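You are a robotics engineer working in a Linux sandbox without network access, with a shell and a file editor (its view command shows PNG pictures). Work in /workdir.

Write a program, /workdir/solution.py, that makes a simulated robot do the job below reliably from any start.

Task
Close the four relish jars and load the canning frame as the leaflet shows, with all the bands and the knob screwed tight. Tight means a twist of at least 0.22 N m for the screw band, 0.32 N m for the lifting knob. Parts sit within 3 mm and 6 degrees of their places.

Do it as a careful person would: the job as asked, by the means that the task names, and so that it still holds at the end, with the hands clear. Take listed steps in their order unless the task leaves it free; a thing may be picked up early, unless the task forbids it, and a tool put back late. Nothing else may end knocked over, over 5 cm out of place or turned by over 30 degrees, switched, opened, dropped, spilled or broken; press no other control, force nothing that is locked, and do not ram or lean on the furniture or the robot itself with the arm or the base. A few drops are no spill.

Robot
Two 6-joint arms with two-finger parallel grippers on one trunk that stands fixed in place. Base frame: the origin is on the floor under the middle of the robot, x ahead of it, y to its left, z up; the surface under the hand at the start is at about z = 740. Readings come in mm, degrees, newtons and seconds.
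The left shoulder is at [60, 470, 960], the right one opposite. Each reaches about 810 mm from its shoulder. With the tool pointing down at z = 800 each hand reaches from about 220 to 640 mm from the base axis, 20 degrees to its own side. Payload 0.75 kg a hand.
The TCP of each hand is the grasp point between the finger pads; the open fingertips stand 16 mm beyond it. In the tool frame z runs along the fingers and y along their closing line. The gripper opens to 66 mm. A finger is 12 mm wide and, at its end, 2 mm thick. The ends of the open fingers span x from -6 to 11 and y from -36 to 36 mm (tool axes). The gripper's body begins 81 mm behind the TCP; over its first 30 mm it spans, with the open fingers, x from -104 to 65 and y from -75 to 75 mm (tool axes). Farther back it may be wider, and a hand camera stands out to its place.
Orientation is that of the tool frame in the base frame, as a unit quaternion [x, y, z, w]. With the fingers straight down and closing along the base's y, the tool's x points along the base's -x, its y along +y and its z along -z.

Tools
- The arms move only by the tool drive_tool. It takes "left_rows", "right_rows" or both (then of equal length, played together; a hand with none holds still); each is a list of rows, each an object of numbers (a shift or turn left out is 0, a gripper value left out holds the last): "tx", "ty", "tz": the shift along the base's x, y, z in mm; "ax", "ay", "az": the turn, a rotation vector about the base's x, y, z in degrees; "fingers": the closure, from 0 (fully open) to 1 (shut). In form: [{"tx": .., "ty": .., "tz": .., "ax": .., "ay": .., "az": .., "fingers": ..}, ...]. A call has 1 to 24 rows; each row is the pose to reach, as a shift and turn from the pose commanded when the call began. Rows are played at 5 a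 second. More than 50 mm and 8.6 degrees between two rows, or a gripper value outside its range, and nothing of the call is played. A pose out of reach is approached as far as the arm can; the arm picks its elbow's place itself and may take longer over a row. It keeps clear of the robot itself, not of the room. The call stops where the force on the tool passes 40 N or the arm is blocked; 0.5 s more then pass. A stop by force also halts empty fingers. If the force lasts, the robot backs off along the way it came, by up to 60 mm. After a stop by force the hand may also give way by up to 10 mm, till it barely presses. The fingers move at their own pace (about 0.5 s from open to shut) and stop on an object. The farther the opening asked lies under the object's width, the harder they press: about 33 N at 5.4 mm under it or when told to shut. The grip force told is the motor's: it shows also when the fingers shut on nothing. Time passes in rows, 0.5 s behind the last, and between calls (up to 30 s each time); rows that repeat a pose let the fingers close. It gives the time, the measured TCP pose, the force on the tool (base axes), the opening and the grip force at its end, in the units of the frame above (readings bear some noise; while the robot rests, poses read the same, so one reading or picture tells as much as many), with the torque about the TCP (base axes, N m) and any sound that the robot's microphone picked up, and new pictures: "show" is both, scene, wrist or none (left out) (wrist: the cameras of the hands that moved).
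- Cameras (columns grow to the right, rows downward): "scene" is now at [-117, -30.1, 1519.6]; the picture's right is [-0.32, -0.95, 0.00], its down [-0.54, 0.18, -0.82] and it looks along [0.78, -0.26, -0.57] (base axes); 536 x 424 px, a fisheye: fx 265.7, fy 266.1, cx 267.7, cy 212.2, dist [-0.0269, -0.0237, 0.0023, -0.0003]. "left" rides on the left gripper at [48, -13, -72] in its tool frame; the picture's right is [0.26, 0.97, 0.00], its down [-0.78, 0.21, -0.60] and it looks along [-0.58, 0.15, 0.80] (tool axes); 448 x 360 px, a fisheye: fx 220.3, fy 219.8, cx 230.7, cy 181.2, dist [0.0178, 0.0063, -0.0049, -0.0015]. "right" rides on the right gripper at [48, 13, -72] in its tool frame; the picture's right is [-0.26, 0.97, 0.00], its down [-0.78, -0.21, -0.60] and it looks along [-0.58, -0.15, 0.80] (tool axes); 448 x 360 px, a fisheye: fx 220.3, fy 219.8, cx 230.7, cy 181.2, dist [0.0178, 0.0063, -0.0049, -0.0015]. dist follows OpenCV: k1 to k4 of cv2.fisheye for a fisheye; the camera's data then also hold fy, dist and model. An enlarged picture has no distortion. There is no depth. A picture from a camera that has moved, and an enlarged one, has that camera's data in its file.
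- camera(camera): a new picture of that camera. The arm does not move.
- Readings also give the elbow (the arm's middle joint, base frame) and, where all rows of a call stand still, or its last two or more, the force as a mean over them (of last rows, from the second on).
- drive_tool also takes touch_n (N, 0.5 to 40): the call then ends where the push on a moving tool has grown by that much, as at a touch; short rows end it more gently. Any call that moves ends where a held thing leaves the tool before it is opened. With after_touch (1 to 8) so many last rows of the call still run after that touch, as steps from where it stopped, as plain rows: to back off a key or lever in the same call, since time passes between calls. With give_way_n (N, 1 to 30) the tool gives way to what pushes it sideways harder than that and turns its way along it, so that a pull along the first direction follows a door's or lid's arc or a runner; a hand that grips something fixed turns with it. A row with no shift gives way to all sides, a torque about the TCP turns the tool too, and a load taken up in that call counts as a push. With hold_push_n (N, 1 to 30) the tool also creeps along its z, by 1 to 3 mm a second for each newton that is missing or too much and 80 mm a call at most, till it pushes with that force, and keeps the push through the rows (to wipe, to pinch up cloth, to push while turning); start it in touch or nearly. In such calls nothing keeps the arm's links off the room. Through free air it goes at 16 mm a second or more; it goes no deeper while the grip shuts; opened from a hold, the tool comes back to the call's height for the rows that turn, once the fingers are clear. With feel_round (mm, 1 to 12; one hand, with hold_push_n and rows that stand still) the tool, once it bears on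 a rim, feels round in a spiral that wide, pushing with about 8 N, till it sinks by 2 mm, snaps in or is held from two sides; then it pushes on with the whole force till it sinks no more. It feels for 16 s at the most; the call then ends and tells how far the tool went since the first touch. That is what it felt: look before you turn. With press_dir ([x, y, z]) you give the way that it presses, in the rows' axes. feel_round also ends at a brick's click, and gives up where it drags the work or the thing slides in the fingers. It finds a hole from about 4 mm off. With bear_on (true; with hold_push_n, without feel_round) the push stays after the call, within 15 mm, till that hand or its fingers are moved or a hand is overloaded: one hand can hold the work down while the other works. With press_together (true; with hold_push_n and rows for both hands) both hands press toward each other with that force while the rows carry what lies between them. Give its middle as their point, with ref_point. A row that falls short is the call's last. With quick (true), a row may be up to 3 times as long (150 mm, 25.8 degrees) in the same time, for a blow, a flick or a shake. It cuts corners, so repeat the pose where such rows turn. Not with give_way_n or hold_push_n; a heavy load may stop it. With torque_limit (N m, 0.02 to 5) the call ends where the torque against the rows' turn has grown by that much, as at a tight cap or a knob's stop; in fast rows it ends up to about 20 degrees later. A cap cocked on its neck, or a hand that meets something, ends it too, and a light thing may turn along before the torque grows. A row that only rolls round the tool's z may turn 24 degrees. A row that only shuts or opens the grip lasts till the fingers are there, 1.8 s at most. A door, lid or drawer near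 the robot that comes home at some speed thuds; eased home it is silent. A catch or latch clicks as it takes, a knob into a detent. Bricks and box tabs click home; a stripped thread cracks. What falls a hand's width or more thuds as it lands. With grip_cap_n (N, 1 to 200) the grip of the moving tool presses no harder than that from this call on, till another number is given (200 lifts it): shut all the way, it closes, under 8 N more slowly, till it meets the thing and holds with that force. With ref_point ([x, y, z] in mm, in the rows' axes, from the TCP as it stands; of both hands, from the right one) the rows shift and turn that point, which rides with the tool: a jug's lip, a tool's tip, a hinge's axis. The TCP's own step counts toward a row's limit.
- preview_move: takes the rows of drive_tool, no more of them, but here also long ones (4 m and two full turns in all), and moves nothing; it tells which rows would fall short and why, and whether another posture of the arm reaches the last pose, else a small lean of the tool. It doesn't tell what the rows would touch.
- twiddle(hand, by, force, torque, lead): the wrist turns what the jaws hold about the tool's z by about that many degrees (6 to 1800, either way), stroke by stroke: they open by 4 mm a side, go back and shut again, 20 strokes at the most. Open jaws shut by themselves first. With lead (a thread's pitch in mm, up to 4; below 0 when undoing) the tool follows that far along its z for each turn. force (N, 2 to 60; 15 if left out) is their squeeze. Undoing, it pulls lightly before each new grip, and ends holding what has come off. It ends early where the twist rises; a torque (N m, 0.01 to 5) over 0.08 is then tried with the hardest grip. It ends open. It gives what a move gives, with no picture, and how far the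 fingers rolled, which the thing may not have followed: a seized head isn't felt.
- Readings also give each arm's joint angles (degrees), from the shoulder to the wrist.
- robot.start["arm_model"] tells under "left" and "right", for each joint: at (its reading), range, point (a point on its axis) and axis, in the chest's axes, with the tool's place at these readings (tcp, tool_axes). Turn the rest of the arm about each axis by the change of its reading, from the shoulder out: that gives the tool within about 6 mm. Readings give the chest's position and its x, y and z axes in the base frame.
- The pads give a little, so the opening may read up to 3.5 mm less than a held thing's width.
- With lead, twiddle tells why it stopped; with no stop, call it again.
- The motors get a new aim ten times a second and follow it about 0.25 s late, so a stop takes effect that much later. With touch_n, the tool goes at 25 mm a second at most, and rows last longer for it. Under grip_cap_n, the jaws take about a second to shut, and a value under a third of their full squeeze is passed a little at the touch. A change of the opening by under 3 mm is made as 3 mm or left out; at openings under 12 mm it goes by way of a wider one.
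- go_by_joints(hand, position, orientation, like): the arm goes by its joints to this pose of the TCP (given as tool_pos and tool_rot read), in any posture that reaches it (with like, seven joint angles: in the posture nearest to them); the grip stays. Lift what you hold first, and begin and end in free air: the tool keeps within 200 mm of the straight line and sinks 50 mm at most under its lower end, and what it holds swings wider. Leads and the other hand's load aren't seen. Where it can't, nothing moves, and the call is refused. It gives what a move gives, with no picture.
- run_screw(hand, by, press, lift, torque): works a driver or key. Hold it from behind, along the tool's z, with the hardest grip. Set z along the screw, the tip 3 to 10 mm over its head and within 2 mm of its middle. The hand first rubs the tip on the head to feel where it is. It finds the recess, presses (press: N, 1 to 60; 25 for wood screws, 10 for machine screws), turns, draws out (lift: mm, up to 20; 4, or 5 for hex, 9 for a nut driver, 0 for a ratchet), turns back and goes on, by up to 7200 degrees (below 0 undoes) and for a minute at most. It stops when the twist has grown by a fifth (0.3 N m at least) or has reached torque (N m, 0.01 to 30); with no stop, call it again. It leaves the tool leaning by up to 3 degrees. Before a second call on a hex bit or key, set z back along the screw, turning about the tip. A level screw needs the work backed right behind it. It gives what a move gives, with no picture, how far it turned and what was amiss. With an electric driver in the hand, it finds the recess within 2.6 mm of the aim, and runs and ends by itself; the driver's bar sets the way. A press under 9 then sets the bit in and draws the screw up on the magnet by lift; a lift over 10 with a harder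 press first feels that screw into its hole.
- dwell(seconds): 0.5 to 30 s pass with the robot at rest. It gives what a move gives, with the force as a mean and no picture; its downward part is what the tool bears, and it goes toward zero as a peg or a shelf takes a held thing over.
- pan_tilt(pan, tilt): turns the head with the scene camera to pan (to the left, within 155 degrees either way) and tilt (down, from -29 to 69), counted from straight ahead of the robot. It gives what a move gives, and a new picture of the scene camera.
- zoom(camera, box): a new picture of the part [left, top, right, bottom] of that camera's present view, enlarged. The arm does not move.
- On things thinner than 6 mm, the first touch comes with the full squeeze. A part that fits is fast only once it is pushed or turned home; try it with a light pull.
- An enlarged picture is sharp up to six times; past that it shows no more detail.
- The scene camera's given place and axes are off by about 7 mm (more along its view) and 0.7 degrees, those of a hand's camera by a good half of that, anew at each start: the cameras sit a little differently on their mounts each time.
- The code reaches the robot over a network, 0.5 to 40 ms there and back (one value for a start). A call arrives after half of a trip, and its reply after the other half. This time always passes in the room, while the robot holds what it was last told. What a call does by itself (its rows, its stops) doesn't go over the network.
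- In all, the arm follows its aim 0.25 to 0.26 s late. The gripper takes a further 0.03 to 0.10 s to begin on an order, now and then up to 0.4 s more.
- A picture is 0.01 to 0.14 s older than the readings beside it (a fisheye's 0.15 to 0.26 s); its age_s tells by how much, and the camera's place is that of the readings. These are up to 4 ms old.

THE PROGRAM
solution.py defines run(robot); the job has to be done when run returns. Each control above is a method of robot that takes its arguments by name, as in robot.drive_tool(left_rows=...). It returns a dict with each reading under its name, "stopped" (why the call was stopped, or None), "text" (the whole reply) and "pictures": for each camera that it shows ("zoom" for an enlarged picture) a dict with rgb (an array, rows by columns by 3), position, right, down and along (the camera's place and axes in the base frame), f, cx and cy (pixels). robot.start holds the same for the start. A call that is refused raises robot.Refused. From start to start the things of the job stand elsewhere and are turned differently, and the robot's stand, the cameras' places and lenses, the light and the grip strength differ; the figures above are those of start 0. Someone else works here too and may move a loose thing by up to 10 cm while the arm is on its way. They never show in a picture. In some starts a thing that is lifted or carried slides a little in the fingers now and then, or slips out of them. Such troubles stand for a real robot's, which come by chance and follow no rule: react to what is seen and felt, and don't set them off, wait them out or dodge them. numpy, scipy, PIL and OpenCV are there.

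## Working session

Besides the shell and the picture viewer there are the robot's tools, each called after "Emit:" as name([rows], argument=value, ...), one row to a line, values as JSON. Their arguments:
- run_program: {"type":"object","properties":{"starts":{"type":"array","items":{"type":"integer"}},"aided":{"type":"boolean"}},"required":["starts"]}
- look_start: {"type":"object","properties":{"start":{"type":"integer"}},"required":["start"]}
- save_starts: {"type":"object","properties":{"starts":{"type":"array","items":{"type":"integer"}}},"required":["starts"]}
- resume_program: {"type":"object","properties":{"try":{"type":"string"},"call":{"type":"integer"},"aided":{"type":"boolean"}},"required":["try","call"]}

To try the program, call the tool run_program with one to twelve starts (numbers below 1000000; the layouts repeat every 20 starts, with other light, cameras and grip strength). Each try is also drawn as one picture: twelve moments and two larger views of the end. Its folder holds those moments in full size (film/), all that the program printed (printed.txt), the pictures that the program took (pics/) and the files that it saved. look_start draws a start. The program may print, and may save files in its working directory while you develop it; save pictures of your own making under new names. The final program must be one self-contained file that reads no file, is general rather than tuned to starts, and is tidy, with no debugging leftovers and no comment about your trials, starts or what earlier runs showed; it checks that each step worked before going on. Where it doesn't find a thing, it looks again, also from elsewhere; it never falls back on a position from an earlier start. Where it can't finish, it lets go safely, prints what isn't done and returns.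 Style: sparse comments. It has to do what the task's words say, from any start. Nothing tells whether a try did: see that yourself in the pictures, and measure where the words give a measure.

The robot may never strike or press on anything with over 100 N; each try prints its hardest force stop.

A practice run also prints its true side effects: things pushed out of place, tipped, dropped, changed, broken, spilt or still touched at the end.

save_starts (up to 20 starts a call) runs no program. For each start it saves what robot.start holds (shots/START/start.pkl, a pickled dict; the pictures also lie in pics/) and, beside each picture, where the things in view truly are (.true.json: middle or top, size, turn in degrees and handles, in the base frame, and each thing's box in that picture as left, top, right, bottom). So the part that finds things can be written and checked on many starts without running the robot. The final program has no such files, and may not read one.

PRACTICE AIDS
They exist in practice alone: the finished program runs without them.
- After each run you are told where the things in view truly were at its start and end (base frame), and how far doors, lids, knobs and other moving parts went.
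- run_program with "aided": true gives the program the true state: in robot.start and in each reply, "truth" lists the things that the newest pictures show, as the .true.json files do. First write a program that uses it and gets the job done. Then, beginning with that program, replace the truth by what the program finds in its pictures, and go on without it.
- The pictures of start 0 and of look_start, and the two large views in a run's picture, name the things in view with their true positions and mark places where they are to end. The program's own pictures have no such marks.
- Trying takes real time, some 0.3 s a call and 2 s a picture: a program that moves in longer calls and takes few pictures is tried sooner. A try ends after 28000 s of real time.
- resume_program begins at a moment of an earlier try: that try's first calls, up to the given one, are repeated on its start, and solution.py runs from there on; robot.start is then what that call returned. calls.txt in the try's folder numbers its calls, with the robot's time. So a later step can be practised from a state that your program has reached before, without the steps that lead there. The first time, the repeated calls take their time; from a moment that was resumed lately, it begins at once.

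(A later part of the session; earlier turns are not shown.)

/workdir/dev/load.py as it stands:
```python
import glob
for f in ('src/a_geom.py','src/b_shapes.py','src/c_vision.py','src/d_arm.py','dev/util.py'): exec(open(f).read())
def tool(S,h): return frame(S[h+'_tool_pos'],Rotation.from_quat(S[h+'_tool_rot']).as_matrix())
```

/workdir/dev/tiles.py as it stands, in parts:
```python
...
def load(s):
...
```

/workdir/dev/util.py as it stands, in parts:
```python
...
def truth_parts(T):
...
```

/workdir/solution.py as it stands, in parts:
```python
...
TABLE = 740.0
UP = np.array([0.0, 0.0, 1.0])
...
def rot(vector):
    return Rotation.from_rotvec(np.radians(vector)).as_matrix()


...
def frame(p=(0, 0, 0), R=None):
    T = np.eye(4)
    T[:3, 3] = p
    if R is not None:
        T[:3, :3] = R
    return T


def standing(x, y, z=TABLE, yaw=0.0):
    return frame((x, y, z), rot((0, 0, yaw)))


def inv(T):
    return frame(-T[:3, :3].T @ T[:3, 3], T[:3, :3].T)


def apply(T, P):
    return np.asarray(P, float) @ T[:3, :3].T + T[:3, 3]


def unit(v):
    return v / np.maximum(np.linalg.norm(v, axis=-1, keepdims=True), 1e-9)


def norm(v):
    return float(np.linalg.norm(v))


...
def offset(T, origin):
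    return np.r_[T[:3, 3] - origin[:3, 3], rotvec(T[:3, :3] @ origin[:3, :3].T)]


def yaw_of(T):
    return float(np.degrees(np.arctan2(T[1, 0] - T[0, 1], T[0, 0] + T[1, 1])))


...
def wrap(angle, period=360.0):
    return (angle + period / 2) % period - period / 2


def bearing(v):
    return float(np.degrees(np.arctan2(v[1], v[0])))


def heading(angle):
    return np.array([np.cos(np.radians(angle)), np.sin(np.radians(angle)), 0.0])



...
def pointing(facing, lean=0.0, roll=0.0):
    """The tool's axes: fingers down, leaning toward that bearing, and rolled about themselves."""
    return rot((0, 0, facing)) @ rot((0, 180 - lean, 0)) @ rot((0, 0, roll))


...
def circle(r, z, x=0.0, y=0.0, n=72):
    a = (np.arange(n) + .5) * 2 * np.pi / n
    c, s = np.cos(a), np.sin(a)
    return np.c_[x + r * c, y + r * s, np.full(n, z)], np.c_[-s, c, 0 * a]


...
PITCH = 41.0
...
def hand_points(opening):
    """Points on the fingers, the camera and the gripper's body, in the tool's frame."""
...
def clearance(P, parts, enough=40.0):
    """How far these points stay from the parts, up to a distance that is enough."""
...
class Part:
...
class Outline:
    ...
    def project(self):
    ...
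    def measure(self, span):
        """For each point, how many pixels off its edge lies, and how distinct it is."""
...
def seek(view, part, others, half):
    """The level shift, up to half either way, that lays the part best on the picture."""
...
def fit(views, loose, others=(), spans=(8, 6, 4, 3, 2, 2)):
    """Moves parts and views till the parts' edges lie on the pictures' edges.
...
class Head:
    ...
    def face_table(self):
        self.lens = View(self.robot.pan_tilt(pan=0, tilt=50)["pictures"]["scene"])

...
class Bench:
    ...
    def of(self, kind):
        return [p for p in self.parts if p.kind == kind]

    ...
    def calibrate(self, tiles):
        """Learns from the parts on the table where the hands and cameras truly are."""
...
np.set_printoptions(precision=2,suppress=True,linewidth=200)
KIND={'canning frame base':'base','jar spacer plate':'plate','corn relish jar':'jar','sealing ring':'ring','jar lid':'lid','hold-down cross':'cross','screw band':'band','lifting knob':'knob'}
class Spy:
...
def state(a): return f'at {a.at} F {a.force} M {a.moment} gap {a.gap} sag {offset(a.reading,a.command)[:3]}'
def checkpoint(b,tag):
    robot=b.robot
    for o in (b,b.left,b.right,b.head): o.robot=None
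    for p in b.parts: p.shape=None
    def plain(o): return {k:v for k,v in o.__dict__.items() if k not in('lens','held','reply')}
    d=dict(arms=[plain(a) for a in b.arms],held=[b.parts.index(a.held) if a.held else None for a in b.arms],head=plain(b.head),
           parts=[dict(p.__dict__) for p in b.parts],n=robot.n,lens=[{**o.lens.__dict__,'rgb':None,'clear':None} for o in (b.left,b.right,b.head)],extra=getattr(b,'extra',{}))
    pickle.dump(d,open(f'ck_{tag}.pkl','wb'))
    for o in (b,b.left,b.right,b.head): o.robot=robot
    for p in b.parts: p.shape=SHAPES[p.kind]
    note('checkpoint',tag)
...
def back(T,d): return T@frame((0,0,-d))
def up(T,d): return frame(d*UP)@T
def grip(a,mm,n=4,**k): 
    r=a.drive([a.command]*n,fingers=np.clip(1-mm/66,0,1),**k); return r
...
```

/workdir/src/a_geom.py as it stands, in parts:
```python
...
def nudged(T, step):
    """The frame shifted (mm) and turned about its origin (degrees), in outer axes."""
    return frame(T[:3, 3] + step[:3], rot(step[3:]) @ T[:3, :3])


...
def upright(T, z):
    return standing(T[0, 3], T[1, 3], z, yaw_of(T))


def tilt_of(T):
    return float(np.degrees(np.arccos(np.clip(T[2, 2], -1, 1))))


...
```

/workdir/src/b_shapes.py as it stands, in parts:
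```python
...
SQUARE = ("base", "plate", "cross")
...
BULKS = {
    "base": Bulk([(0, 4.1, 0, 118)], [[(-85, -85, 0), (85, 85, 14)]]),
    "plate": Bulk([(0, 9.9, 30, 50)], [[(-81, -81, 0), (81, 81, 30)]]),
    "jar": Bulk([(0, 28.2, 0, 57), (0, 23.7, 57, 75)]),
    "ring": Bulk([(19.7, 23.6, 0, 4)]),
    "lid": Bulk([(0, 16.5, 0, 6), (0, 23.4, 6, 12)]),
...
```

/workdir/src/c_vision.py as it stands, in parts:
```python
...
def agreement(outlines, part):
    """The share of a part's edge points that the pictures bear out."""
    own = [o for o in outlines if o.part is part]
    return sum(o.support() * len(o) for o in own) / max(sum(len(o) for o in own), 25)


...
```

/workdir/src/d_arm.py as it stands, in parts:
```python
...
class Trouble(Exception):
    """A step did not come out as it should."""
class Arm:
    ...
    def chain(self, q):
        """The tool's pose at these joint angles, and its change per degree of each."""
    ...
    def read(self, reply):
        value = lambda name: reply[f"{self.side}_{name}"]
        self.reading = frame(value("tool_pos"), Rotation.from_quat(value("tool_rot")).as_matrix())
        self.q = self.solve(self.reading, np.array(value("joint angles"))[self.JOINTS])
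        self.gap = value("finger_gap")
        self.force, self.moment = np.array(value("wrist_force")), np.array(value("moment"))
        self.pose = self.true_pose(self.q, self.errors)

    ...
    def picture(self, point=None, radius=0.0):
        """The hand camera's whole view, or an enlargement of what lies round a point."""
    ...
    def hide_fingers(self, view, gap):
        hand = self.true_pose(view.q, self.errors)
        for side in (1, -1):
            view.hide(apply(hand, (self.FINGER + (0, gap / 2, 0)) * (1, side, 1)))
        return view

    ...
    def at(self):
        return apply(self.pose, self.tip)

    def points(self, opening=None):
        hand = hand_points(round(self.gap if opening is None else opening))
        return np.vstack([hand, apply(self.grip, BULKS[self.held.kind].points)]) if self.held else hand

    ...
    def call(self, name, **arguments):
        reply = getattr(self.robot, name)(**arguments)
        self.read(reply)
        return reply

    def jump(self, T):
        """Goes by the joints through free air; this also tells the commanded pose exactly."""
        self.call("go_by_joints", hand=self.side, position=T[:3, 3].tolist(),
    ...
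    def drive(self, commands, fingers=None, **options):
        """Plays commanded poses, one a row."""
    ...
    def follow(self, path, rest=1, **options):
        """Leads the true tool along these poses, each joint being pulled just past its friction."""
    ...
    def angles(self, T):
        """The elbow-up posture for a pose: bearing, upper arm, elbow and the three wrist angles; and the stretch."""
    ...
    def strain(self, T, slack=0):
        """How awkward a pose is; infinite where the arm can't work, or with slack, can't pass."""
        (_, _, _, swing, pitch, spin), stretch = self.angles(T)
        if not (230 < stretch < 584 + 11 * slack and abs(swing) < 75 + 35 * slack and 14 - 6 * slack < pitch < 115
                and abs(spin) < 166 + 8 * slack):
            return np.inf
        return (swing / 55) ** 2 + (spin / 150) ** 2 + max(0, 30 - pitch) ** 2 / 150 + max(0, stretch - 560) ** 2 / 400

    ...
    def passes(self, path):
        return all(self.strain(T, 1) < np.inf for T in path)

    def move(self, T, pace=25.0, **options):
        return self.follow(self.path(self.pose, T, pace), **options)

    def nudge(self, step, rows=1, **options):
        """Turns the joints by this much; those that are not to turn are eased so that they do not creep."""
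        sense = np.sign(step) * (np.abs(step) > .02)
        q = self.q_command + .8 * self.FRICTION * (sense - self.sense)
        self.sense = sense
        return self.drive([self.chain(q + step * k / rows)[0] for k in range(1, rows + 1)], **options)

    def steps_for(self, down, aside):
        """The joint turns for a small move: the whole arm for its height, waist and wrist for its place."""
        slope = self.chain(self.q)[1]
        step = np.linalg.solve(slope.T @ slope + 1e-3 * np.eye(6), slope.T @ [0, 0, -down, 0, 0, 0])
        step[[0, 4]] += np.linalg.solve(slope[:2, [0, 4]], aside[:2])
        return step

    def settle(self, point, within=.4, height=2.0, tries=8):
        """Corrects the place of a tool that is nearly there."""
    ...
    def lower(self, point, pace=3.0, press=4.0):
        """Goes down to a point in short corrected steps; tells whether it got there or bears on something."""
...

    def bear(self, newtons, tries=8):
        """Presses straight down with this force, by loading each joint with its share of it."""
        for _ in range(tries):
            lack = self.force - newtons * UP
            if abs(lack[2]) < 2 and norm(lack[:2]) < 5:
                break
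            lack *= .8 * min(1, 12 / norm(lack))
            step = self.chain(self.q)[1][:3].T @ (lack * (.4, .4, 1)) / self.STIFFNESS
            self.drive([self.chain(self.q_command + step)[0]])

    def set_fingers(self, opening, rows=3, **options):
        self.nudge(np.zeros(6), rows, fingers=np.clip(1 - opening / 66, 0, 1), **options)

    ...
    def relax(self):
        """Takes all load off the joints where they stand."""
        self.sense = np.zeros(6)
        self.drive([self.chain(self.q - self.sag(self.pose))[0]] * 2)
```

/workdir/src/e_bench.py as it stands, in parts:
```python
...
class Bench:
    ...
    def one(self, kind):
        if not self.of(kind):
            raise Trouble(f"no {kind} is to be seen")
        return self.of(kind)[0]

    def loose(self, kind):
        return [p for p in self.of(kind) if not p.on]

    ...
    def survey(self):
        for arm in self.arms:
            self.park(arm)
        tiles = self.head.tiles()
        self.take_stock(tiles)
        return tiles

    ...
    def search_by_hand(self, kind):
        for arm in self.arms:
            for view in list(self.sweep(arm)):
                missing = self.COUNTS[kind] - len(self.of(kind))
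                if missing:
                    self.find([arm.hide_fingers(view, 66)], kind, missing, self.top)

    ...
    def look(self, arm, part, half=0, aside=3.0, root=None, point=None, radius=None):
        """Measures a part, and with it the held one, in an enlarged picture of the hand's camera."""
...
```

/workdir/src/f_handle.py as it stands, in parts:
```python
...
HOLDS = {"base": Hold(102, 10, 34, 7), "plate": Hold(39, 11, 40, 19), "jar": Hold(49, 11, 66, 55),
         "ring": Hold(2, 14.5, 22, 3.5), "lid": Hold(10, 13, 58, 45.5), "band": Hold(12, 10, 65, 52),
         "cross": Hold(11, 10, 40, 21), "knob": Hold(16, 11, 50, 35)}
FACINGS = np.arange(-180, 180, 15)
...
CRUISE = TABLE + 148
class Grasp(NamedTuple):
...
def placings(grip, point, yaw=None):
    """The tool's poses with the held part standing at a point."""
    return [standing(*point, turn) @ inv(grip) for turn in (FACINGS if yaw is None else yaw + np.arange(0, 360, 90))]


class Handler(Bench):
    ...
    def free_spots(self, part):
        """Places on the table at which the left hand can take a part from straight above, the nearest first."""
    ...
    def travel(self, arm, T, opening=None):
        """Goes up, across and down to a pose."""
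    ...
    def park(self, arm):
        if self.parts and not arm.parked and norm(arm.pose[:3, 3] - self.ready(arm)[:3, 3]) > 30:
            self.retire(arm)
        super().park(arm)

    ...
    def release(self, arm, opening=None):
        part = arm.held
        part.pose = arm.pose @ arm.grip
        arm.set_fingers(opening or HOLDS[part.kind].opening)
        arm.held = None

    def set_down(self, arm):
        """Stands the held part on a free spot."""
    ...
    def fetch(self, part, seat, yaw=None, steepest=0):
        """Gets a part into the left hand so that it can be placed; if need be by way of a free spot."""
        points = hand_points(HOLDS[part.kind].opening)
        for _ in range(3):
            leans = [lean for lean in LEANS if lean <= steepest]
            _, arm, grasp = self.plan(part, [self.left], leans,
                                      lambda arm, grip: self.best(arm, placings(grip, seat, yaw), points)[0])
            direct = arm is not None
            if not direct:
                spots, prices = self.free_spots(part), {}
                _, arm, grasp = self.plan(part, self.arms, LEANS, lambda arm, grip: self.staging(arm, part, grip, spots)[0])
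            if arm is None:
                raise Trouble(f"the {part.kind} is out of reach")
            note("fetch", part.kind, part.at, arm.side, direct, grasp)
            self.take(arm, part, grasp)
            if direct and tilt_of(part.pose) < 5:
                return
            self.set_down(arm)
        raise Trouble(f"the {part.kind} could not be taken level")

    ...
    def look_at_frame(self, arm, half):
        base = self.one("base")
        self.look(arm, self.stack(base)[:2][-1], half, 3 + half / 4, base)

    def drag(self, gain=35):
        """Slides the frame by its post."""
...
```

```bash
cd /workdir; python - <<'EOF'
def sub(f,a,b,n=1):
    s=open(f).read(); assert a in s,(f,a); open(f,'w').write(s.replace(a,b,n))
f='src/d_arm.py'
s=open(f).read()
i=s.index('    def bear(self'); j=s.index('    def set_fingers')
s=s[:i]+'''    def load(self, force, gain=.8, roll=0.0):
        """Comes nearer to feeling this force, by giving each joint its share of what is lacking."""
        lack = self.force - force
        lack *= gain * min(1, 14 / max(norm(lack), 1))
        step = self.chain(self.q)[1][:3].T @ (lack * (.6, .6, 1)) / self.STIFFNESS
        self.drive([self.chain(self.q_command + step)[0] @ frame(R=rot((0, 0, roll)))])

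    def bear(self, newtons, tries=8):
        """Presses straight down with this force."""
        for _ in range(tries):
            if abs(self.force[2] - newtons) < 2.5 and norm(self.force[:2]) < 5:
                break
            self.load(newtons * UP)

    def wiggle(self, radius, turn):
        pivot = frame(self.at)
        self.drive([frame(radius * heading(a)) @ pivot @ standing(0, 0, 0, turn * heading(a / 2)[1]) @ inv(pivot)
                    @ self.command for a in range(0, 720, 45)] + [self.command])

'''+s[j:]
s=s.replace('''        self.gap = value("finger_gap")
''','''        self.gap, self.squeeze = value("finger_gap"), value("finger_force")
''').replace('''        reply = getattr(self.robot, name)(**arguments)
        self.read(reply)
''','''        try:
            reply = getattr(self.robot, name)(**arguments)
        except self.robot.Refused as refusal:
            raise Trouble(str(refusal))
        self.read(reply)
''')
open(f,'w').write(s)
sub('src/f_handle.py','spots, prices = self.free_spots(part), {}','spots = self.free_spots(part)')
EOF
cat > src/g_job.py <<'EOF'


# ---------------------------------------------------------------- the steps of the leaflet

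ORDER = ("plate", "jar", "ring", "lid", "band", "cross", "knob")
LEVELS = {"plate": 6, "jar": 6, "ring": 78, "lid": 76, "band": 71.5, "cross": 90.5, "knob": 108.5}
PECKS = [np.zeros(3)] + [r * heading(a) for r, n in ((1, 6), (2, 10)) for a in np.arange(n) * 360 / n]
STROKE = 160


class Job(Handler):
    def seat(self, kind, on, aside=(0, 0)):
        """Where the underside of a part belongs."""
        return apply(on.pose, (*aside, TABLE + LEVELS[kind] - on.level))

    def bare_jar(self, kind):
        return next(jar for jar in self.of("jar") if all(p.on is not jar for p in self.of(kind)))

    def next_part(self, kind):
        if not self.loose(kind):
            self.search_by_hand(kind)
        if not self.loose(kind):
            raise Trouble(f"a {kind} is missing")
        return min(self.loose(kind), key=lambda p: norm(p.at - self.one("base").at))

    def attach(self, part, on):
        part.on, part.level = on, TABLE + LEVELS[part.kind]
        part.pose = upright(part.pose, part.level)

    def bring(self, seat, entry, sight, yaw=None, R=None):
        """Holds the part just over its seat, having seen both from aside and from there."""
        arm = self.left
        free = R is None
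        if free:
            poses = placings(arm.grip, seat(), yaw and yaw())
            _, k = self.best(arm, poses, hand_points(HOLDS[arm.held.kind].opening))
            if k is None:
                raise Trouble(f"the {arm.held.kind} can't be placed as it is held")
            R = poses[k][:3, :3]

        def pose(height):
            turn = yaw_of(frame(R=R) @ arm.grip)
            turn += wrap(yaw() - turn, 90) if yaw else 0
            if free:
                return standing(*seat() + height * UP, turn) @ inv(arm.grip)
            return frame(seat() + height * UP - R @ arm.grip[:3, 3], R)

        high = max(entry + 28, CRUISE - 15 - seat()[2])
        aside = frame(-28 * R[:, 0] * (1, 1, 0)) @ pose(high)
        self.travel(arm, aside if arm.strain(aside, 1) < np.inf else pose(high))
        sight(14, 5)
        arm.follow(arm.path(arm.pose, pose(high), 15) + arm.path(pose(high), pose(entry + 13), 12))
        sight(0, 1)
        arm.move(pose(entry + 6), 5)
        return apply(pose(0), arm.tip)

    def insert(self, point, entry, spacing, bite=4.0):
        """Lowers the held part till it is in by so much; where it meets a rim, it tries next to it."""
        arm = self.left
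        for peck in PECKS:
            aim = point + spacing * peck
            arm.settle(aim + (entry + 5) * UP, .25 * spacing, 2.5)
            arm.lower(aim + (entry - bite - 1) * UP, 2.5, 2.5)
            note("peck", arm.held.kind, spacing * peck[:2], arm.at - point, arm.force)
            if arm.at[2] < point[2] + entry - bite:
                return aim
            arm.move(up(arm.pose, 6), 6)
        raise Trouble(f"the {arm.held.kind} does not go in")

    def push_home(self, point, turn=0.0):
        arm = self.left
        for attempt in range(6):
            arm.lower(point - 5 * UP, 3, 3)
            note("home", arm.held.kind, arm.at - point, arm.force)
            if arm.at[2] < point[2] + 3.5:
                return arm.bear(1)
            arm.bear(7)
            arm.wiggle(3 + attempt, turn * (1 + attempt / 2))
        raise Trouble(f"the {arm.held.kind} does not go down")

    def leave(self, on, height=45):
        arm, part = self.left, self.left.held
        self.release(arm)
        self.attach(part, on)
        arm.move(up(arm.pose, height), 10)

    def hover(self, point, opening, facings=FACINGS, extra=None, x=3.0):
        """The easiest upright pose with the fingertips round a point."""
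        poses = [frame(point - pointing(f) @ (x, 0, 16), pointing(f)) for f in facings]
        _, k = self.best(self.left, poses, hand_points(opening)[hand_points(opening)[:, 2] < 0], extra)
        if k is None:
            raise Trouble("the frame is out of the left hand's reach")
        return poses[k]

    def misfit(self, part, point=None, radius=None):
        """Looks how a part sits on its support: how far off its seat it is, and its axis."""
        arm, on = self.left, part.on
        point = part.at + .6 * part.shape.height * UP if point is None else point
        view = arm.hide_fingers(arm.picture(point, radius or 1.5 * part.shape.radius + 10), arm.gap)
        before = part.pose
        part.pose = frame(seek(view, part, self.parts, 7)[0]) @ part.pose
        beneath = Part(on.kind, on.pose)
        others = [p for p in self.parts if p is not on]
        outlines, _ = fit([view], {part: (part.pose, (3, 3, 3, 7, 7, 5)), beneath: (on.pose, (2, 2, .7, .2, .2, 2))},
                          others, (10, 8, 6, 4, 3, 3, 2, 2))
        note("misfit", part, before, outlines, [view], None)
        if agreement(outlines, part) < .4:
            part.pose = before
            raise Trouble(f"the {part.kind} is not on the {on.kind}")
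        off = part.at - beneath.at - (part.level - on.level) * UP
        note("sits", part.kind, off, part.pose[:2, 2] * 57.3, beneath.at - on.at)
        return off, part.pose[:3, 2]

    def place_plate(self):
        self.drag(25)
        arm, base, plate = self.left, self.one("base"), self.next_part("plate")
        seat, yaw = lambda: self.seat("plate", base), lambda: yaw_of(base.pose)
        self.fetch(plate, seat(), yaw(), 50)
        point = self.bring(seat, 84, lambda half, aside: self.look(arm, base, half, aside), yaw)
        self.push_home(self.insert(point, 84, 2.8, 8), 2.5)
        self.leave(base, 90)

    def check_plate(self, plate):
        self.look_at_frame(self.left, 0)
        off, axis = self.misfit(plate)
        return True

    def place_jar(self):
        arm, plate = self.left, self.one("plate")
        self.drag(40)
        holes = [h for h in PITCH * np.array([(1, 1), (1, -1), (-1, 1), (-1, -1)])
                 if all(norm(jar.at - self.seat("jar", plate, h)) > 20 for jar in self.of("jar"))]
        hole = min(holes, key=lambda h: norm(self.seat("jar", plate, h) - arm.shoulder))
        self.next_part("jar")
        jar = min(self.loose("jar"), key=lambda p: norm(p.at[:2] - (self.top[0, 0] + 150, plate.at[1] + 100)))
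        seat = lambda: self.seat("jar", plate, hole)
        self.fetch(jar, seat(), None, 0 if norm((seat() - arm.shoulder)[:2]) < 570 else 35)
        point = self.bring(seat, 24, lambda half, aside: self.look(arm, plate, half, aside, plate.on))
        self.push_home(self.insert(point, 24, 2.0, 7))
        self.leave(plate, 60)

    def check_jar(self, jar):
        off, axis = self.misfit(jar, radius=75)
        return True

    def sight_jar(self, jar, part=None):
        return lambda half, aside: self.look(self.left, part or jar, half, aside, jar, jar.at + 78 * UP, 48)

    def place_ring(self):
        """Hooks the ring's far side over the jar's lip and lets the near side down."""
        while self.drag(12):
            pass
        arm, jar = self.left, self.bare_jar("ring")
        seat = lambda: self.seat("ring", jar)
        self.fetch(self.next_part("ring"), seat() + 4 * UP)
        side = np.sign(arm.grip[1, 3])
        poses = [T @ frame(R=rot((10 * side, 0, 0))) for T in placings(frame(arm.grip[:3, 3]) @ frame(R=pointing(0)), seat() + 8 * UP)]
        _, k = self.best(arm, poses, hand_points(14))
        if k is None:
            raise Trouble("the frame is out of the left hand's reach")
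        R = poses[k][:3, :3]
        far = side * unit(R[:, 1] * (1, 1, 0))
        point = self.bring(lambda: seat() + 2 * far + 3.3 * UP, 6, self.sight_jar(jar), R=R)
        arm.settle(point + 12 * UP, .4, 4)
        arm.lower(point, 2, 2.5)
        note("ring down", arm.at - point, arm.force)
        arm.nudge(arm.steps_for(0, point - 3.5 * far - arm.at), 2)
        ring = arm.held
        self.release(arm, 14)
        self.attach(ring, jar)
        ring.pose = frame(seat())
        arm.move(up(arm.pose, 25), 8)

    def view_from_above(self, part):
        T = self.hover(part.at + (part.shape.height + 30) * UP, 60)
        self.move_near(frame(-20 * T[:3, 0]) @ T, 66)

    def move_near(self, T, opening):
        """Goes to a pose over the frame; directly if that is close by and clear."""
        arm = self.left
        path = arm.path(arm.pose, T, 12)
        if not arm.parked and norm(T[:3, 3] - arm.pose[:3, 3]) < 70 and arm.passes(path) and all(
                clearance(apply(X, hand_points(w)), self.parts, 4) > 3 for X in path for w in (round(arm.gap), opening)):
            arm.follow(path, fingers=1 - opening / 66)
        else:
            self.travel(arm, T, opening)

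    def touch(self, point, opening, facings=FACINGS, extra=None, x=3.0):
        """Sets the fingertips down on something at about this point; tells how much higher that is."""
        arm = self.left
        self.move_near(up(self.hover(point, opening, facings, extra, x), 14), opening)
        point = point - x * arm.pose[:3, 0]
        arm.settle(point + 12 * UP, .5, 4)
        arm.lower(point - 5 * UP, 2, 2.2)
        note("touch", arm.at - point, arm.force)
        return arm.at[2] - point[2]

    def check_ring(self, ring):
        arm, jar = self.left, ring.on
        for attempt in range(6):
            self.view_from_above(ring)
            self.sight_jar(jar)(6, 3)
            off, axis = self.misfit(ring)
            ring.pose = frame(self.seat("ring", jar))
            if norm(off[:2]) < 1.0 and off[2] < 1.3 and norm(axis[:2]) < .04:
                return True
            across = off if norm(off[:2]) > 1.0 else axis
            askew = np.abs(wrap(FACINGS + 90 - bearing(across), 180)) / 6
            if across is off:
                point = jar.at + 69 * UP
                self.move_near(up(self.hover(point, 57, FACINGS, askew), 20), 57)
                point = point - 3 * arm.pose[:3, 0]
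                arm.settle(point + 18 * UP, .5, 4)
                if arm.lower(point, 2.5, 2.2):
                    arm.set_fingers(44, 4)
                    arm.set_fingers(57)
                note("squeeze", arm.at - point)
            else:
                self.touch(jar.at + 76 * UP, 42, FACINGS, askew)
            arm.move(up(arm.pose, 22), 8)
        return False

    def place_lid(self):
        arm, jar = self.left, self.bare_jar("lid")
        seat = lambda: self.seat("lid", jar)
        self.fetch(self.next_part("lid"), seat() + 4 * UP)
        point = self.bring(seat, 6, self.sight_jar(jar), R=self.hover(seat() + 8 * UP, 58)[:3, :3])
        arm.settle(point + 10 * UP, .35, 2.5)
        arm.lower(point, 2.5, 2.5)
        note("lid down", arm.at - point, arm.force)
        arm.bear(1)
        self.leave(jar, 20)

    def check_lid(self, lid):
        for attempt in range(3):
            self.view_from_above(lid)
            off, axis = self.misfit(lid)
            height = self.touch(lid.at * (1, 1, 0) + (lid.level + 12) * UP, 24)
            self.left.move(up(self.left.pose, 20), 8)
            lid.pose = upright(lid.pose, lid.level)
            return True

    def grip_to_turn(self, part):
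        """Takes a band or the knob where it sits, with the wrist wound back."""
        arm, hold = self.left, HOLDS[part.kind]
        T = Grasp(bearing(part.at - arm.shoulder), 0, -STROKE).pose(part)
        self.move_near(up(T, 26), hold.opening - 3)
        z = part.level
        self.look(arm, part, 0, 2, part.on if part.kind == "band" else part)
        point = apply(Grasp(0).pose(part), arm.tip)
        arm.settle(point + 22 * UP, .5, 5)
        arm.lower(point, 3, 3)
        arm.set_fingers(0, 4)
        note("regrip", part.kind, arm.at - point, arm.gap, part.at[2] - z)
        if abs(arm.gap - hold.gap) > 2.6:
            raise Trouble(f"the fingers missed the {part.kind}")

    def stroke(self, part, press, limit):
        """Turns what the fingers hold as far as the wrist goes, or till the twist passes a limit."""
        arm, twist = self.left, 0.0
        arm.bear(press)
        top = arm.at[2]
        for _ in range(4):
            arm.load(press * UP, .6, STROKE / 2)
            twist = arm.moment[2]
            note("turn", part.kind, arm.at - part.at, arm.force, twist)
            if twist > limit:
                break
        sunk = top - arm.at[2]
        return twist, sunk

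    def let_go(self, part):
        arm = self.left
        arm.bear(0)
        arm.set_fingers(HOLDS[part.kind].opening - 3)
        arm.move(up(arm.pose, 24), 8)

    def place_band(self):
        arm, jar = self.left, self.bare_jar("band")
        lid = next(p for p in self.of("lid") if p.on is jar)
        seat = lambda: self.seat("band", jar)
        self.fetch(self.next_part("band"), seat() + 6 * UP)
        R = pointing(bearing(jar.at - arm.shoulder), 0, -STROKE)
        point = self.insert(self.bring(seat, 16.5, self.sight_jar(jar, lid), R=R), 16.5, 1.4)
        arm.lower(point, 2.5, 2.5)
        note("band down", arm.at - point, arm.force)
        arm.bear(7)
        arm.wiggle(4, 0)
        note("band wiggled", arm.at - point, arm.force)
        band, arm.held = arm.held, None
        self.attach(band, jar)
        band.pose = frame(seat())
        self.stroke(band, 12, .2)
        self.let_go(band)

    def twist_band(self, band, side):
        """Turns the band by fingertips pressed on its top, so hard that the jar holds still in the frame."""
        arm, best, last = self.left, 0.0, 0.0
        facing = bearing(band.at - arm.shoulder) + 20
        self.view_from_above(band)
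        self.look(arm, band, 0, 2, band.on)
        height = self.touch(band.at * (1, 1, 0) + (band.level + 19) * UP, 45, [facing], x=1.5)
        start = arm.at
        for k in range(18):
            arm.load(33 * UP + 7 * side * arm.pose[:3, 1] * (k > 1), .6, 3.5 * (k > 3))
            best, last = max(best, (last + arm.moment[2]) / 2), arm.moment[2]
            note("twist", arm.at - start, arm.force, arm.moment)
            if best > .3 or norm(arm.at - start) > 8:
                break
        arm.bear(1)
        arm.move(up(arm.pose, 20), 8)
        return best

    def check_band(self, band):
        best = 0.0
        for attempt in range(6):
            if best < .15:
                self.grip_to_turn(band)
                self.stroke(band, 12, .2)
                self.let_go(band)
            best = max(best, self.twist_band(band, (-1) ** attempt))
            note("tight", best)
            if best > .3 - .01 * attempt:
                return True
        return False

    def place_cross(self):
        arm, base, cross = self.left, self.one("base"), self.next_part("cross")
        seat, yaw = lambda: self.seat("cross", base), lambda: yaw_of(base.pose) + 45
        self.fetch(cross, seat(), yaw(), 20)
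        point = self.bring(seat, 27.5, self.sight_post, yaw)
        self.push_home(self.insert(point, 27.5, 2.8, 8))
        self.leave(base, 50)

    def sight_post(self, half, aside):
        base = self.one("base")
        self.look_at_frame(self.left, half)
        self.look(self.left, base, 0, 2, None, base.at + 108 * UP, 35)

    def check_cross(self, cross):
        off, axis = self.misfit(cross)
        note("cross yaw", wrap(yaw_of(cross.pose) - yaw_of(cross.on.pose) - 45, 90))
        return True

    def place_knob(self):
        arm, base = self.left, self.one("base")
        seat = lambda: self.seat("knob", base)
        self.fetch(self.next_part("knob"), seat() + 10 * UP)
        R = pointing(bearing(base.at - arm.shoulder), 0, -STROKE)
        point = self.bring(seat, 9.5, self.sight_post, R=R)
        arm.settle(point + 14 * UP, .3, 2.5)
        note("checkpoint", "knob")
        arm.lower(point, 2, 2.5)
        note("knob down", arm.at - point, arm.force)
        knob, arm.held = arm.held, None
        self.attach(knob, base)
        knob.pose = frame(point * (1, 1, 0) + arm.pose[2, 3] * UP - arm.grip[2, 3] * UP)
        knob.level = knob.at[2]
        self.stroke(knob, 8, .2)
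        self.let_go(knob)

    def check_knob(self, knob):
        for attempt in range(12):
            self.grip_to_turn(knob)
            twist, sunk = self.stroke(knob, 6, .36)
            knob.level -= sunk
            self.let_go(knob)
            if twist > .36:
                return True
        return False

    def recover(self):
        """Frees the hands, and looks at the table afresh."""
        for arm in self.arms:
            if not arm.parked:
                arm.relax()
                if arm.held and abs(arm.gap - HOLDS[arm.held.kind].gap) < 2.6:
                    self.set_down(arm)
                elif arm.squeeze > 5:
                    arm.held = None
                    arm.set_fingers(min(66, arm.gap + 12))
                arm.held = None
        self.survey()

    def begin(self):
        for arm in self.arms:
            self.park(arm)
        self.head.face_table(50)
        self.calibrate(self.survey())
        self.survey()

    def advance(self, kind):
        part = next((p for p in self.of(kind) if p.on and not p.done), None)
        if part is None:
            getattr(self, f"place_{kind}")()
        elif getattr(self, f"check_{kind}")(part):
            part.done = True
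            note("checkpoint", kind + str(sum(p.done for p in self.of(kind))))
        else:
            raise Trouble(f"a {kind} does not sit as it should")

    def work(self):
        for kind in ORDER:
            setbacks, upset = 0, False
            while sum(p.done for p in self.of(kind)) < self.COUNTS[kind]:
                try:
                    if upset:
                        self.recover()
                    upset = False
                    self.advance(kind)
                except Trouble as trouble:
                    note("trouble", trouble)
                    setbacks, upset = setbacks + 1, True
                    if setbacks > 8:
                        raise
        self.survey()
EOF
mv dev/devlib.py dev/devlib_old.py
cat > dev/devlib.py <<'EOF'


import pickle, os, time, base64, traceback, copy
np.set_printoptions(precision=1,suppress=True,linewidth=200)
KIND={'canning frame base':'base','jar spacer plate':'plate','corn relish jar':'jar','sealing ring':'ring','jar lid':'lid','hold-down cross':'cross','screw band':'band','lifting knob':'knob'}
class Spy:
    def __init__(s,r): s.r=r; s.n=0; s.start=r.start; s.Refused=r.Refused; s.last=r.start; s.truth=r.start.get('truth'); s.clock=0
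    def __getattr__(s,name):
        f=getattr(s.r,name)
        def g(**k):
            rep=f(**k); s.n+=1; s.last=rep; s.clock=rep.get('clock',s.clock)
            if rep.get('truth'): s.truth=rep['truth']
            if rep.get('stopped') or rep.get('sound'): log('STOP',rep.get('stopped'),rep.get('sound'))
            return rep
        return g
G={'troubles':0,'max':3,'stop':None}
class Halt(Exception): pass
def log(*a):
    with open('log.txt','a') as f: print(f'[{G["spy"].n}]',*[round(x,2) if isinstance(x,float) else x for x in a],file=f)
def tr(kind,at):
    c=[t for t in G['spy'].truth or [] if KIND.get(t['name'])==kind]
    return min(c,key=lambda t:norm(t['centre'][:2]-at[:2])) if c else None
def err(p):
    t=tr(p.kind,p.at)
    if not t or norm(t['centre'][:2]-p.at[:2])>130: return ''
    return f"err {apply(p.pose,(0,0,p.shape.height/2))-t['centre']} tilt {tilt_of(p.pose):.0f}/{t['tilt']}"+(f" yaw {wrap(yaw_of(p.pose)-t['yaw']-45*(p.kind=='cross'),90):.1f}" if p.kind in SQUARE else '')
def draw(view,outlines,name):
    im=np.clip(view.rgb*110,0,255).astype(np.uint8)[...,::-1].copy()
    im[view.clear==0]=im[view.clear==0]//4*3+np.uint8([30,0,30])
    for o in outlines:
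        if not len(o) or o.view is not view: continue
        P,uv,n,g=o.project(); _,_,off,cl=o.measure(4)
        for p,f,c in zip(uv,off,cl):
            cv2.circle(im,(int(p[0]*16),int(p[1]*16)),14,(0,255,0) if abs(f)<1.5 and c>.3 else (255,0,255),-1,cv2.LINE_AA,4)
    cv2.putText(im,f'{G["spy"].n} {name}',(4,14),0,.5,(0,255,255),1)
    os.makedirs('dbg',exist_ok=True); cv2.imwrite(f'dbg/{G["spy"].n:04d}_{name}.jpg',im,[cv2.IMWRITE_JPEG_QUALITY,88])
def note(tag,*a):
    if tag in('measure','grip','misfit'):
        part,before,O,views,hb=a
        if len(views)>1 or views[0].q is None: return
        draw(views[0],O,f'{tag}_{part.kind}'); h=views[0].owner.held
        log(tag,part.kind,f'{agreement(O,part):.2f}',offset(part.pose,before)[[0,1,2,5]],err(part),*(['| held',f'{agreement(O,h):.2f}',offset(h.pose,hb)[:3],err(h)] if h and hb is not None else []),*([inv(views[0].owner.pose)[:3]@part.pose[:,3]] if tag=='grip' else []))
    elif tag=='checkpoint':
        checkpoint(G['job'],a[0])
        if a[0]==G['stop']: raise Halt()
    elif tag=='trouble':
        log('TROUBLE',a[0],[f'{f.name}' for f in traceback.extract_tb(a[0].__traceback__)][2:]); G['troubles']+=1; print(G['spy'].n,'trouble',a[0])
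        if G['troubles']>=G['max']: raise Halt()
    else: log(tag,*a)
def checkpoint(b,tag):
    def plain(o): return {k:v for k,v in o.__dict__.items() if k not in('lens','held','robot','shape','on')}
    ix=lambda p: b.parts.index(p) if p in b.parts else None
    d=dict(arms=[plain(a) for a in b.arms],held=[ix(a.held) for a in b.arms],head=plain(b.head),job={k:v for k,v in b.__dict__.items() if k not in('robot','left','right','arms','head','parts')},
           parts=[plain(p) for p in b.parts],on=[ix(p.on) for p in b.parts],n=b.robot.n,lens=[{**o.lens.__dict__,'rgb':None,'clear':None} for o in (b.left,b.right,b.head)])
    os.makedirs('ck',exist_ok=True); pickle.dump(d,open(f'ck/{tag}.pkl','wb')); log('CHECKPOINT',tag,f'clock {b.robot.clock} real {time.time()-G["t0"]:.0f}'); G['last']=tag
def restore(robot,d):
    b=Job.__new__(Job); b.robot=robot; robot.n=d['n']; b.__dict__.update(d['job'])
    def new(c,x): o=c.__new__(c); o.__dict__.update(x); return o
    b.left,b.right=b.arms=tuple(new(Arm,x) for x in d['arms']); b.head=new(Head,d['head']); b.parts=[new(Part,{**Part(x['kind'],None).__dict__,**x}) for x in d['parts']]
    for p,k in zip(b.parts,d['on']): p.on=None if k is None else b.parts[k]
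    for o,l in zip((b.left,b.right,b.head),d['lens']): o.robot=robot; o.lens=new(View,l)
    for a,h in zip(b.arms,d['held']): a.held=None if h is None else b.parts[h]
    return b
BLOB=None
def go(job): job.work()
def run(robot):
    robot=G['spy']=Spy(robot); G['t0']=time.time()
    job=G['job']=restore(robot,pickle.loads(base64.b64decode(BLOB))) if BLOB else Job(robot)
    try:
        if not BLOB:
            job.begin()
            for p in job.parts: log(p.kind,p.at,err(p))
            note('checkpoint','begun')
        go(job)
    except Halt: pass
    except Exception: log(traceback.format_exc()); print(traceback.format_exc()[-300:])
    print('last',G.get('last'),'real',round(time.time()-G['t0'])); checkpoint(job,'end')
EOF
cat > mk.sh <<'EOF'
#!/bin/bash
# mk.sh "python overrides" [RUN TAG]
cd /workdir
cat src/[a-g]_*.py dev/devlib.py > solution.py
if [ -n "$2" ]; then f=$(ls runs/$2*/ck/$3.pkl); echo "BLOB='$(base64 -w0 $f)'" >> solution.py; python -c "import pickle;print('$f call',pickle.load(open('$f','rb'))['n'])"; fi
if [ -f "dev/$1.py" ]; then cat dev/$1.py >> solution.py; else echo "$1" >> solution.py; fi
python -m py_compile solution.py
EOF
./mk.sh ""
```

```text
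(no output)
```

```bash
cd /workdir; cat > dev/mock.py <<'EOF'
import glob,json,pickle,sys,time,traceback
for f in sorted(glob.glob('src/[a-g]_*.py')): exec(open(f).read())
exec(open('dev/util.py').read())
V=len(sys.argv)==2
L=[]
def note(tag,*a):
    if V and tag in('fetch','drag','trouble'): print(tag,*a)
    if tag=='fetch': L.append(f"{a[0][0]}{'' if a[3] else a[2][0].upper()}{a[4].lean:.0f}")
    if tag=='drag': L.append(f"DRAG{a[2][0]}{a[3].lean:.0f}>{norm((a[0]+a[1])[:2]-(60,470)):.0f}")
    if tag=='trouble': L.append(f'!!{a[0]}'); raise SystemError
class MArm(Arm):
    def follow(s,path,rest=1,fingers=None):
        if fingers is not None: s.gap=66*(1-fingers)
        for T in path:
            if s.strain(T,1)==np.inf: L.append(f'?reach{s.angles(T)[0][3:].round()},{s.angles(T)[1]:.0f}'); break
        for T in path[:-3]:
            if s.job.dragging: break
            O=[p for p in s.job.parts if p is not s.held and not(s.held and s.held.kind in('plate','cross','knob') and p.kind=='base') and not (s.held and s.held.kind=='jar' and p.kind in('plate',))]
            c=[(clearance(apply(T,s.points()),[p],5),p.kind) for p in O]
            if min(c)[0]<-.5: L.append(f'?hit:{min(c)[1]}{min(c)[0]:.0f}:{traceback.extract_stack()[-2].name}/{traceback.extract_stack()[-3].name}'); break
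        s.pose=path[-1]
    def jump(s,T): s.pose=T
    def settle(s,p,*a): s.pose=frame(p-s.at)@s.pose
    def lower(s,p,*a):
        p=p.copy(); n=traceback.extract_stack()[-2].name; p[2]+={'set_down':7,'push_home':5,'touch':5}.get(n,0); s.settle(p); return True
    def bear(s,*a): pass
    wiggle=relax=nudge=load=bear
    def steps_for(s,*a): return 0
    def set_fingers(s,o,*a):
        s.gap=o or HOLDS[s.job.kind].gap; s.job.dragging=(o==0 and s.job.kind=='base')
class MJob(Job):
    dragging=False
    def look(s,*a,**k): pass
    def check_grip(s,arm): arm.held.pose=arm.pose@arm.grip
    def close_on(s,arm,part,*a): s.kind=part.kind; return super().close_on(arm,part,*a)
    def grip_to_turn(s,part): s.kind=part.kind; super().grip_to_turn(part)
    def misfit(s,part,**k): return np.zeros(3),UP
    def survey(s): 
        for a in s.arms: s.park(a)
    def stroke(s,*a):
        s.left.pose=s.left.pose@frame(R=rot((0,0,2*STROKE)))
        for t in range(0,360,30):
            c=clearance(apply(s.left.pose@frame(R=rot((0,0,t))),hand_points(53)),s.of('rails'),5)
            if c<4: L.append(f'?sweep{c:.0f}'); break
        return .5,0
    def twist_band(s,band,side): super().twist_band(band,side); return .4
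class R: pass
for n in map(int,sys.argv[1:]):
    r=R(); r.start=pickle.load(open(f'shots/{n}/start.pkl','rb'))
    T=[]
    for f in glob.glob(f'shots/{n}/pics/*.true.json'):
        d=json.load(open(f)); d=d if isinstance(d,list) else d.get('things',d)
        for p in truth_parts([t for t in d if t['name'] in KIND]):
            if all(norm(p.at-q.at)>2 for q in T): T.append(p)
    j=MJob(r); j.left,j.right=j.arms=tuple(MArm(r,s) for s in('left','right'))
    for a in j.arms: a.job=j; a.parked=True
    m=np.mean([p.at for p in T if p.kind=='ring'],0); c=[p.at for p in T if p.kind=='cross'][0]
    rails=Part('rails',standing(round((m[0]-425)/50)*50+425,m[1]-8)); j.parts=[rails]+T
    rng=np.random.default_rng(n)
    for p in T:
        if p.kind=='ring' and p.tilt>3: p.pose=nudged(up(p.pose,5),np.r_[0,0,0,0,p.tilt*np.sign(p.at[0]-rails.at[0]),0])
    for k,cnt in j.COUNTS.items():
        while len(j.of(k))<cnt:
            p=Part(k,standing(*(rails.at[:2]+rng.uniform((-25,-560),(300,-200)))))
            if clearance(apply(p.pose,BULKS[k].points),j.parts)>22 and norm(p.at[:2]-(60,-470))<705: j.parts.append(p)
    L.clear(); t=time.time()
    try: j.work()
    except SystemError: pass
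    print(n,rails.at[:2].round(),f'{time.time()-t:.0f}s',' '.join(L),j.one('base').at[:2].round(),flush=True)
EOF
python dev/mock.py 2 2>&1 | tail -50 | cut -c1-1500
```

```text
fetch plate [578. 177. 740.] left True Grasp(facing=np.int64(45), lean=35, roll=180, side=0)
drag [556. -20. 740.] [  0. 210.   0.] left Grasp(facing=np.int64(-45), lean=40, roll=0, side=0)
fetch jar [417. 334. 740.] left True Grasp(facing=np.int64(-15), lean=0, roll=0, side=0)
fetch jar [603. 322. 740.] left True Grasp(facing=np.int64(-15), lean=0, roll=0, side=0)
drag [556. 190. 740.] [ 10. 120.   0.] left Grasp(facing=np.int64(-30), lean=10, roll=0, side=0)
fetch jar [494. 443. 740.] left True Grasp(facing=np.int64(0), lean=0, roll=0, side=0)
trouble the left arm has no way there
2 [425.  56.] 4s p35 DRAGl40>570 j0 j0 ?reach[ 0. 98. -0.],596 DRAGl10>531 j0 !!the left arm has no way there [566. 310.]
```

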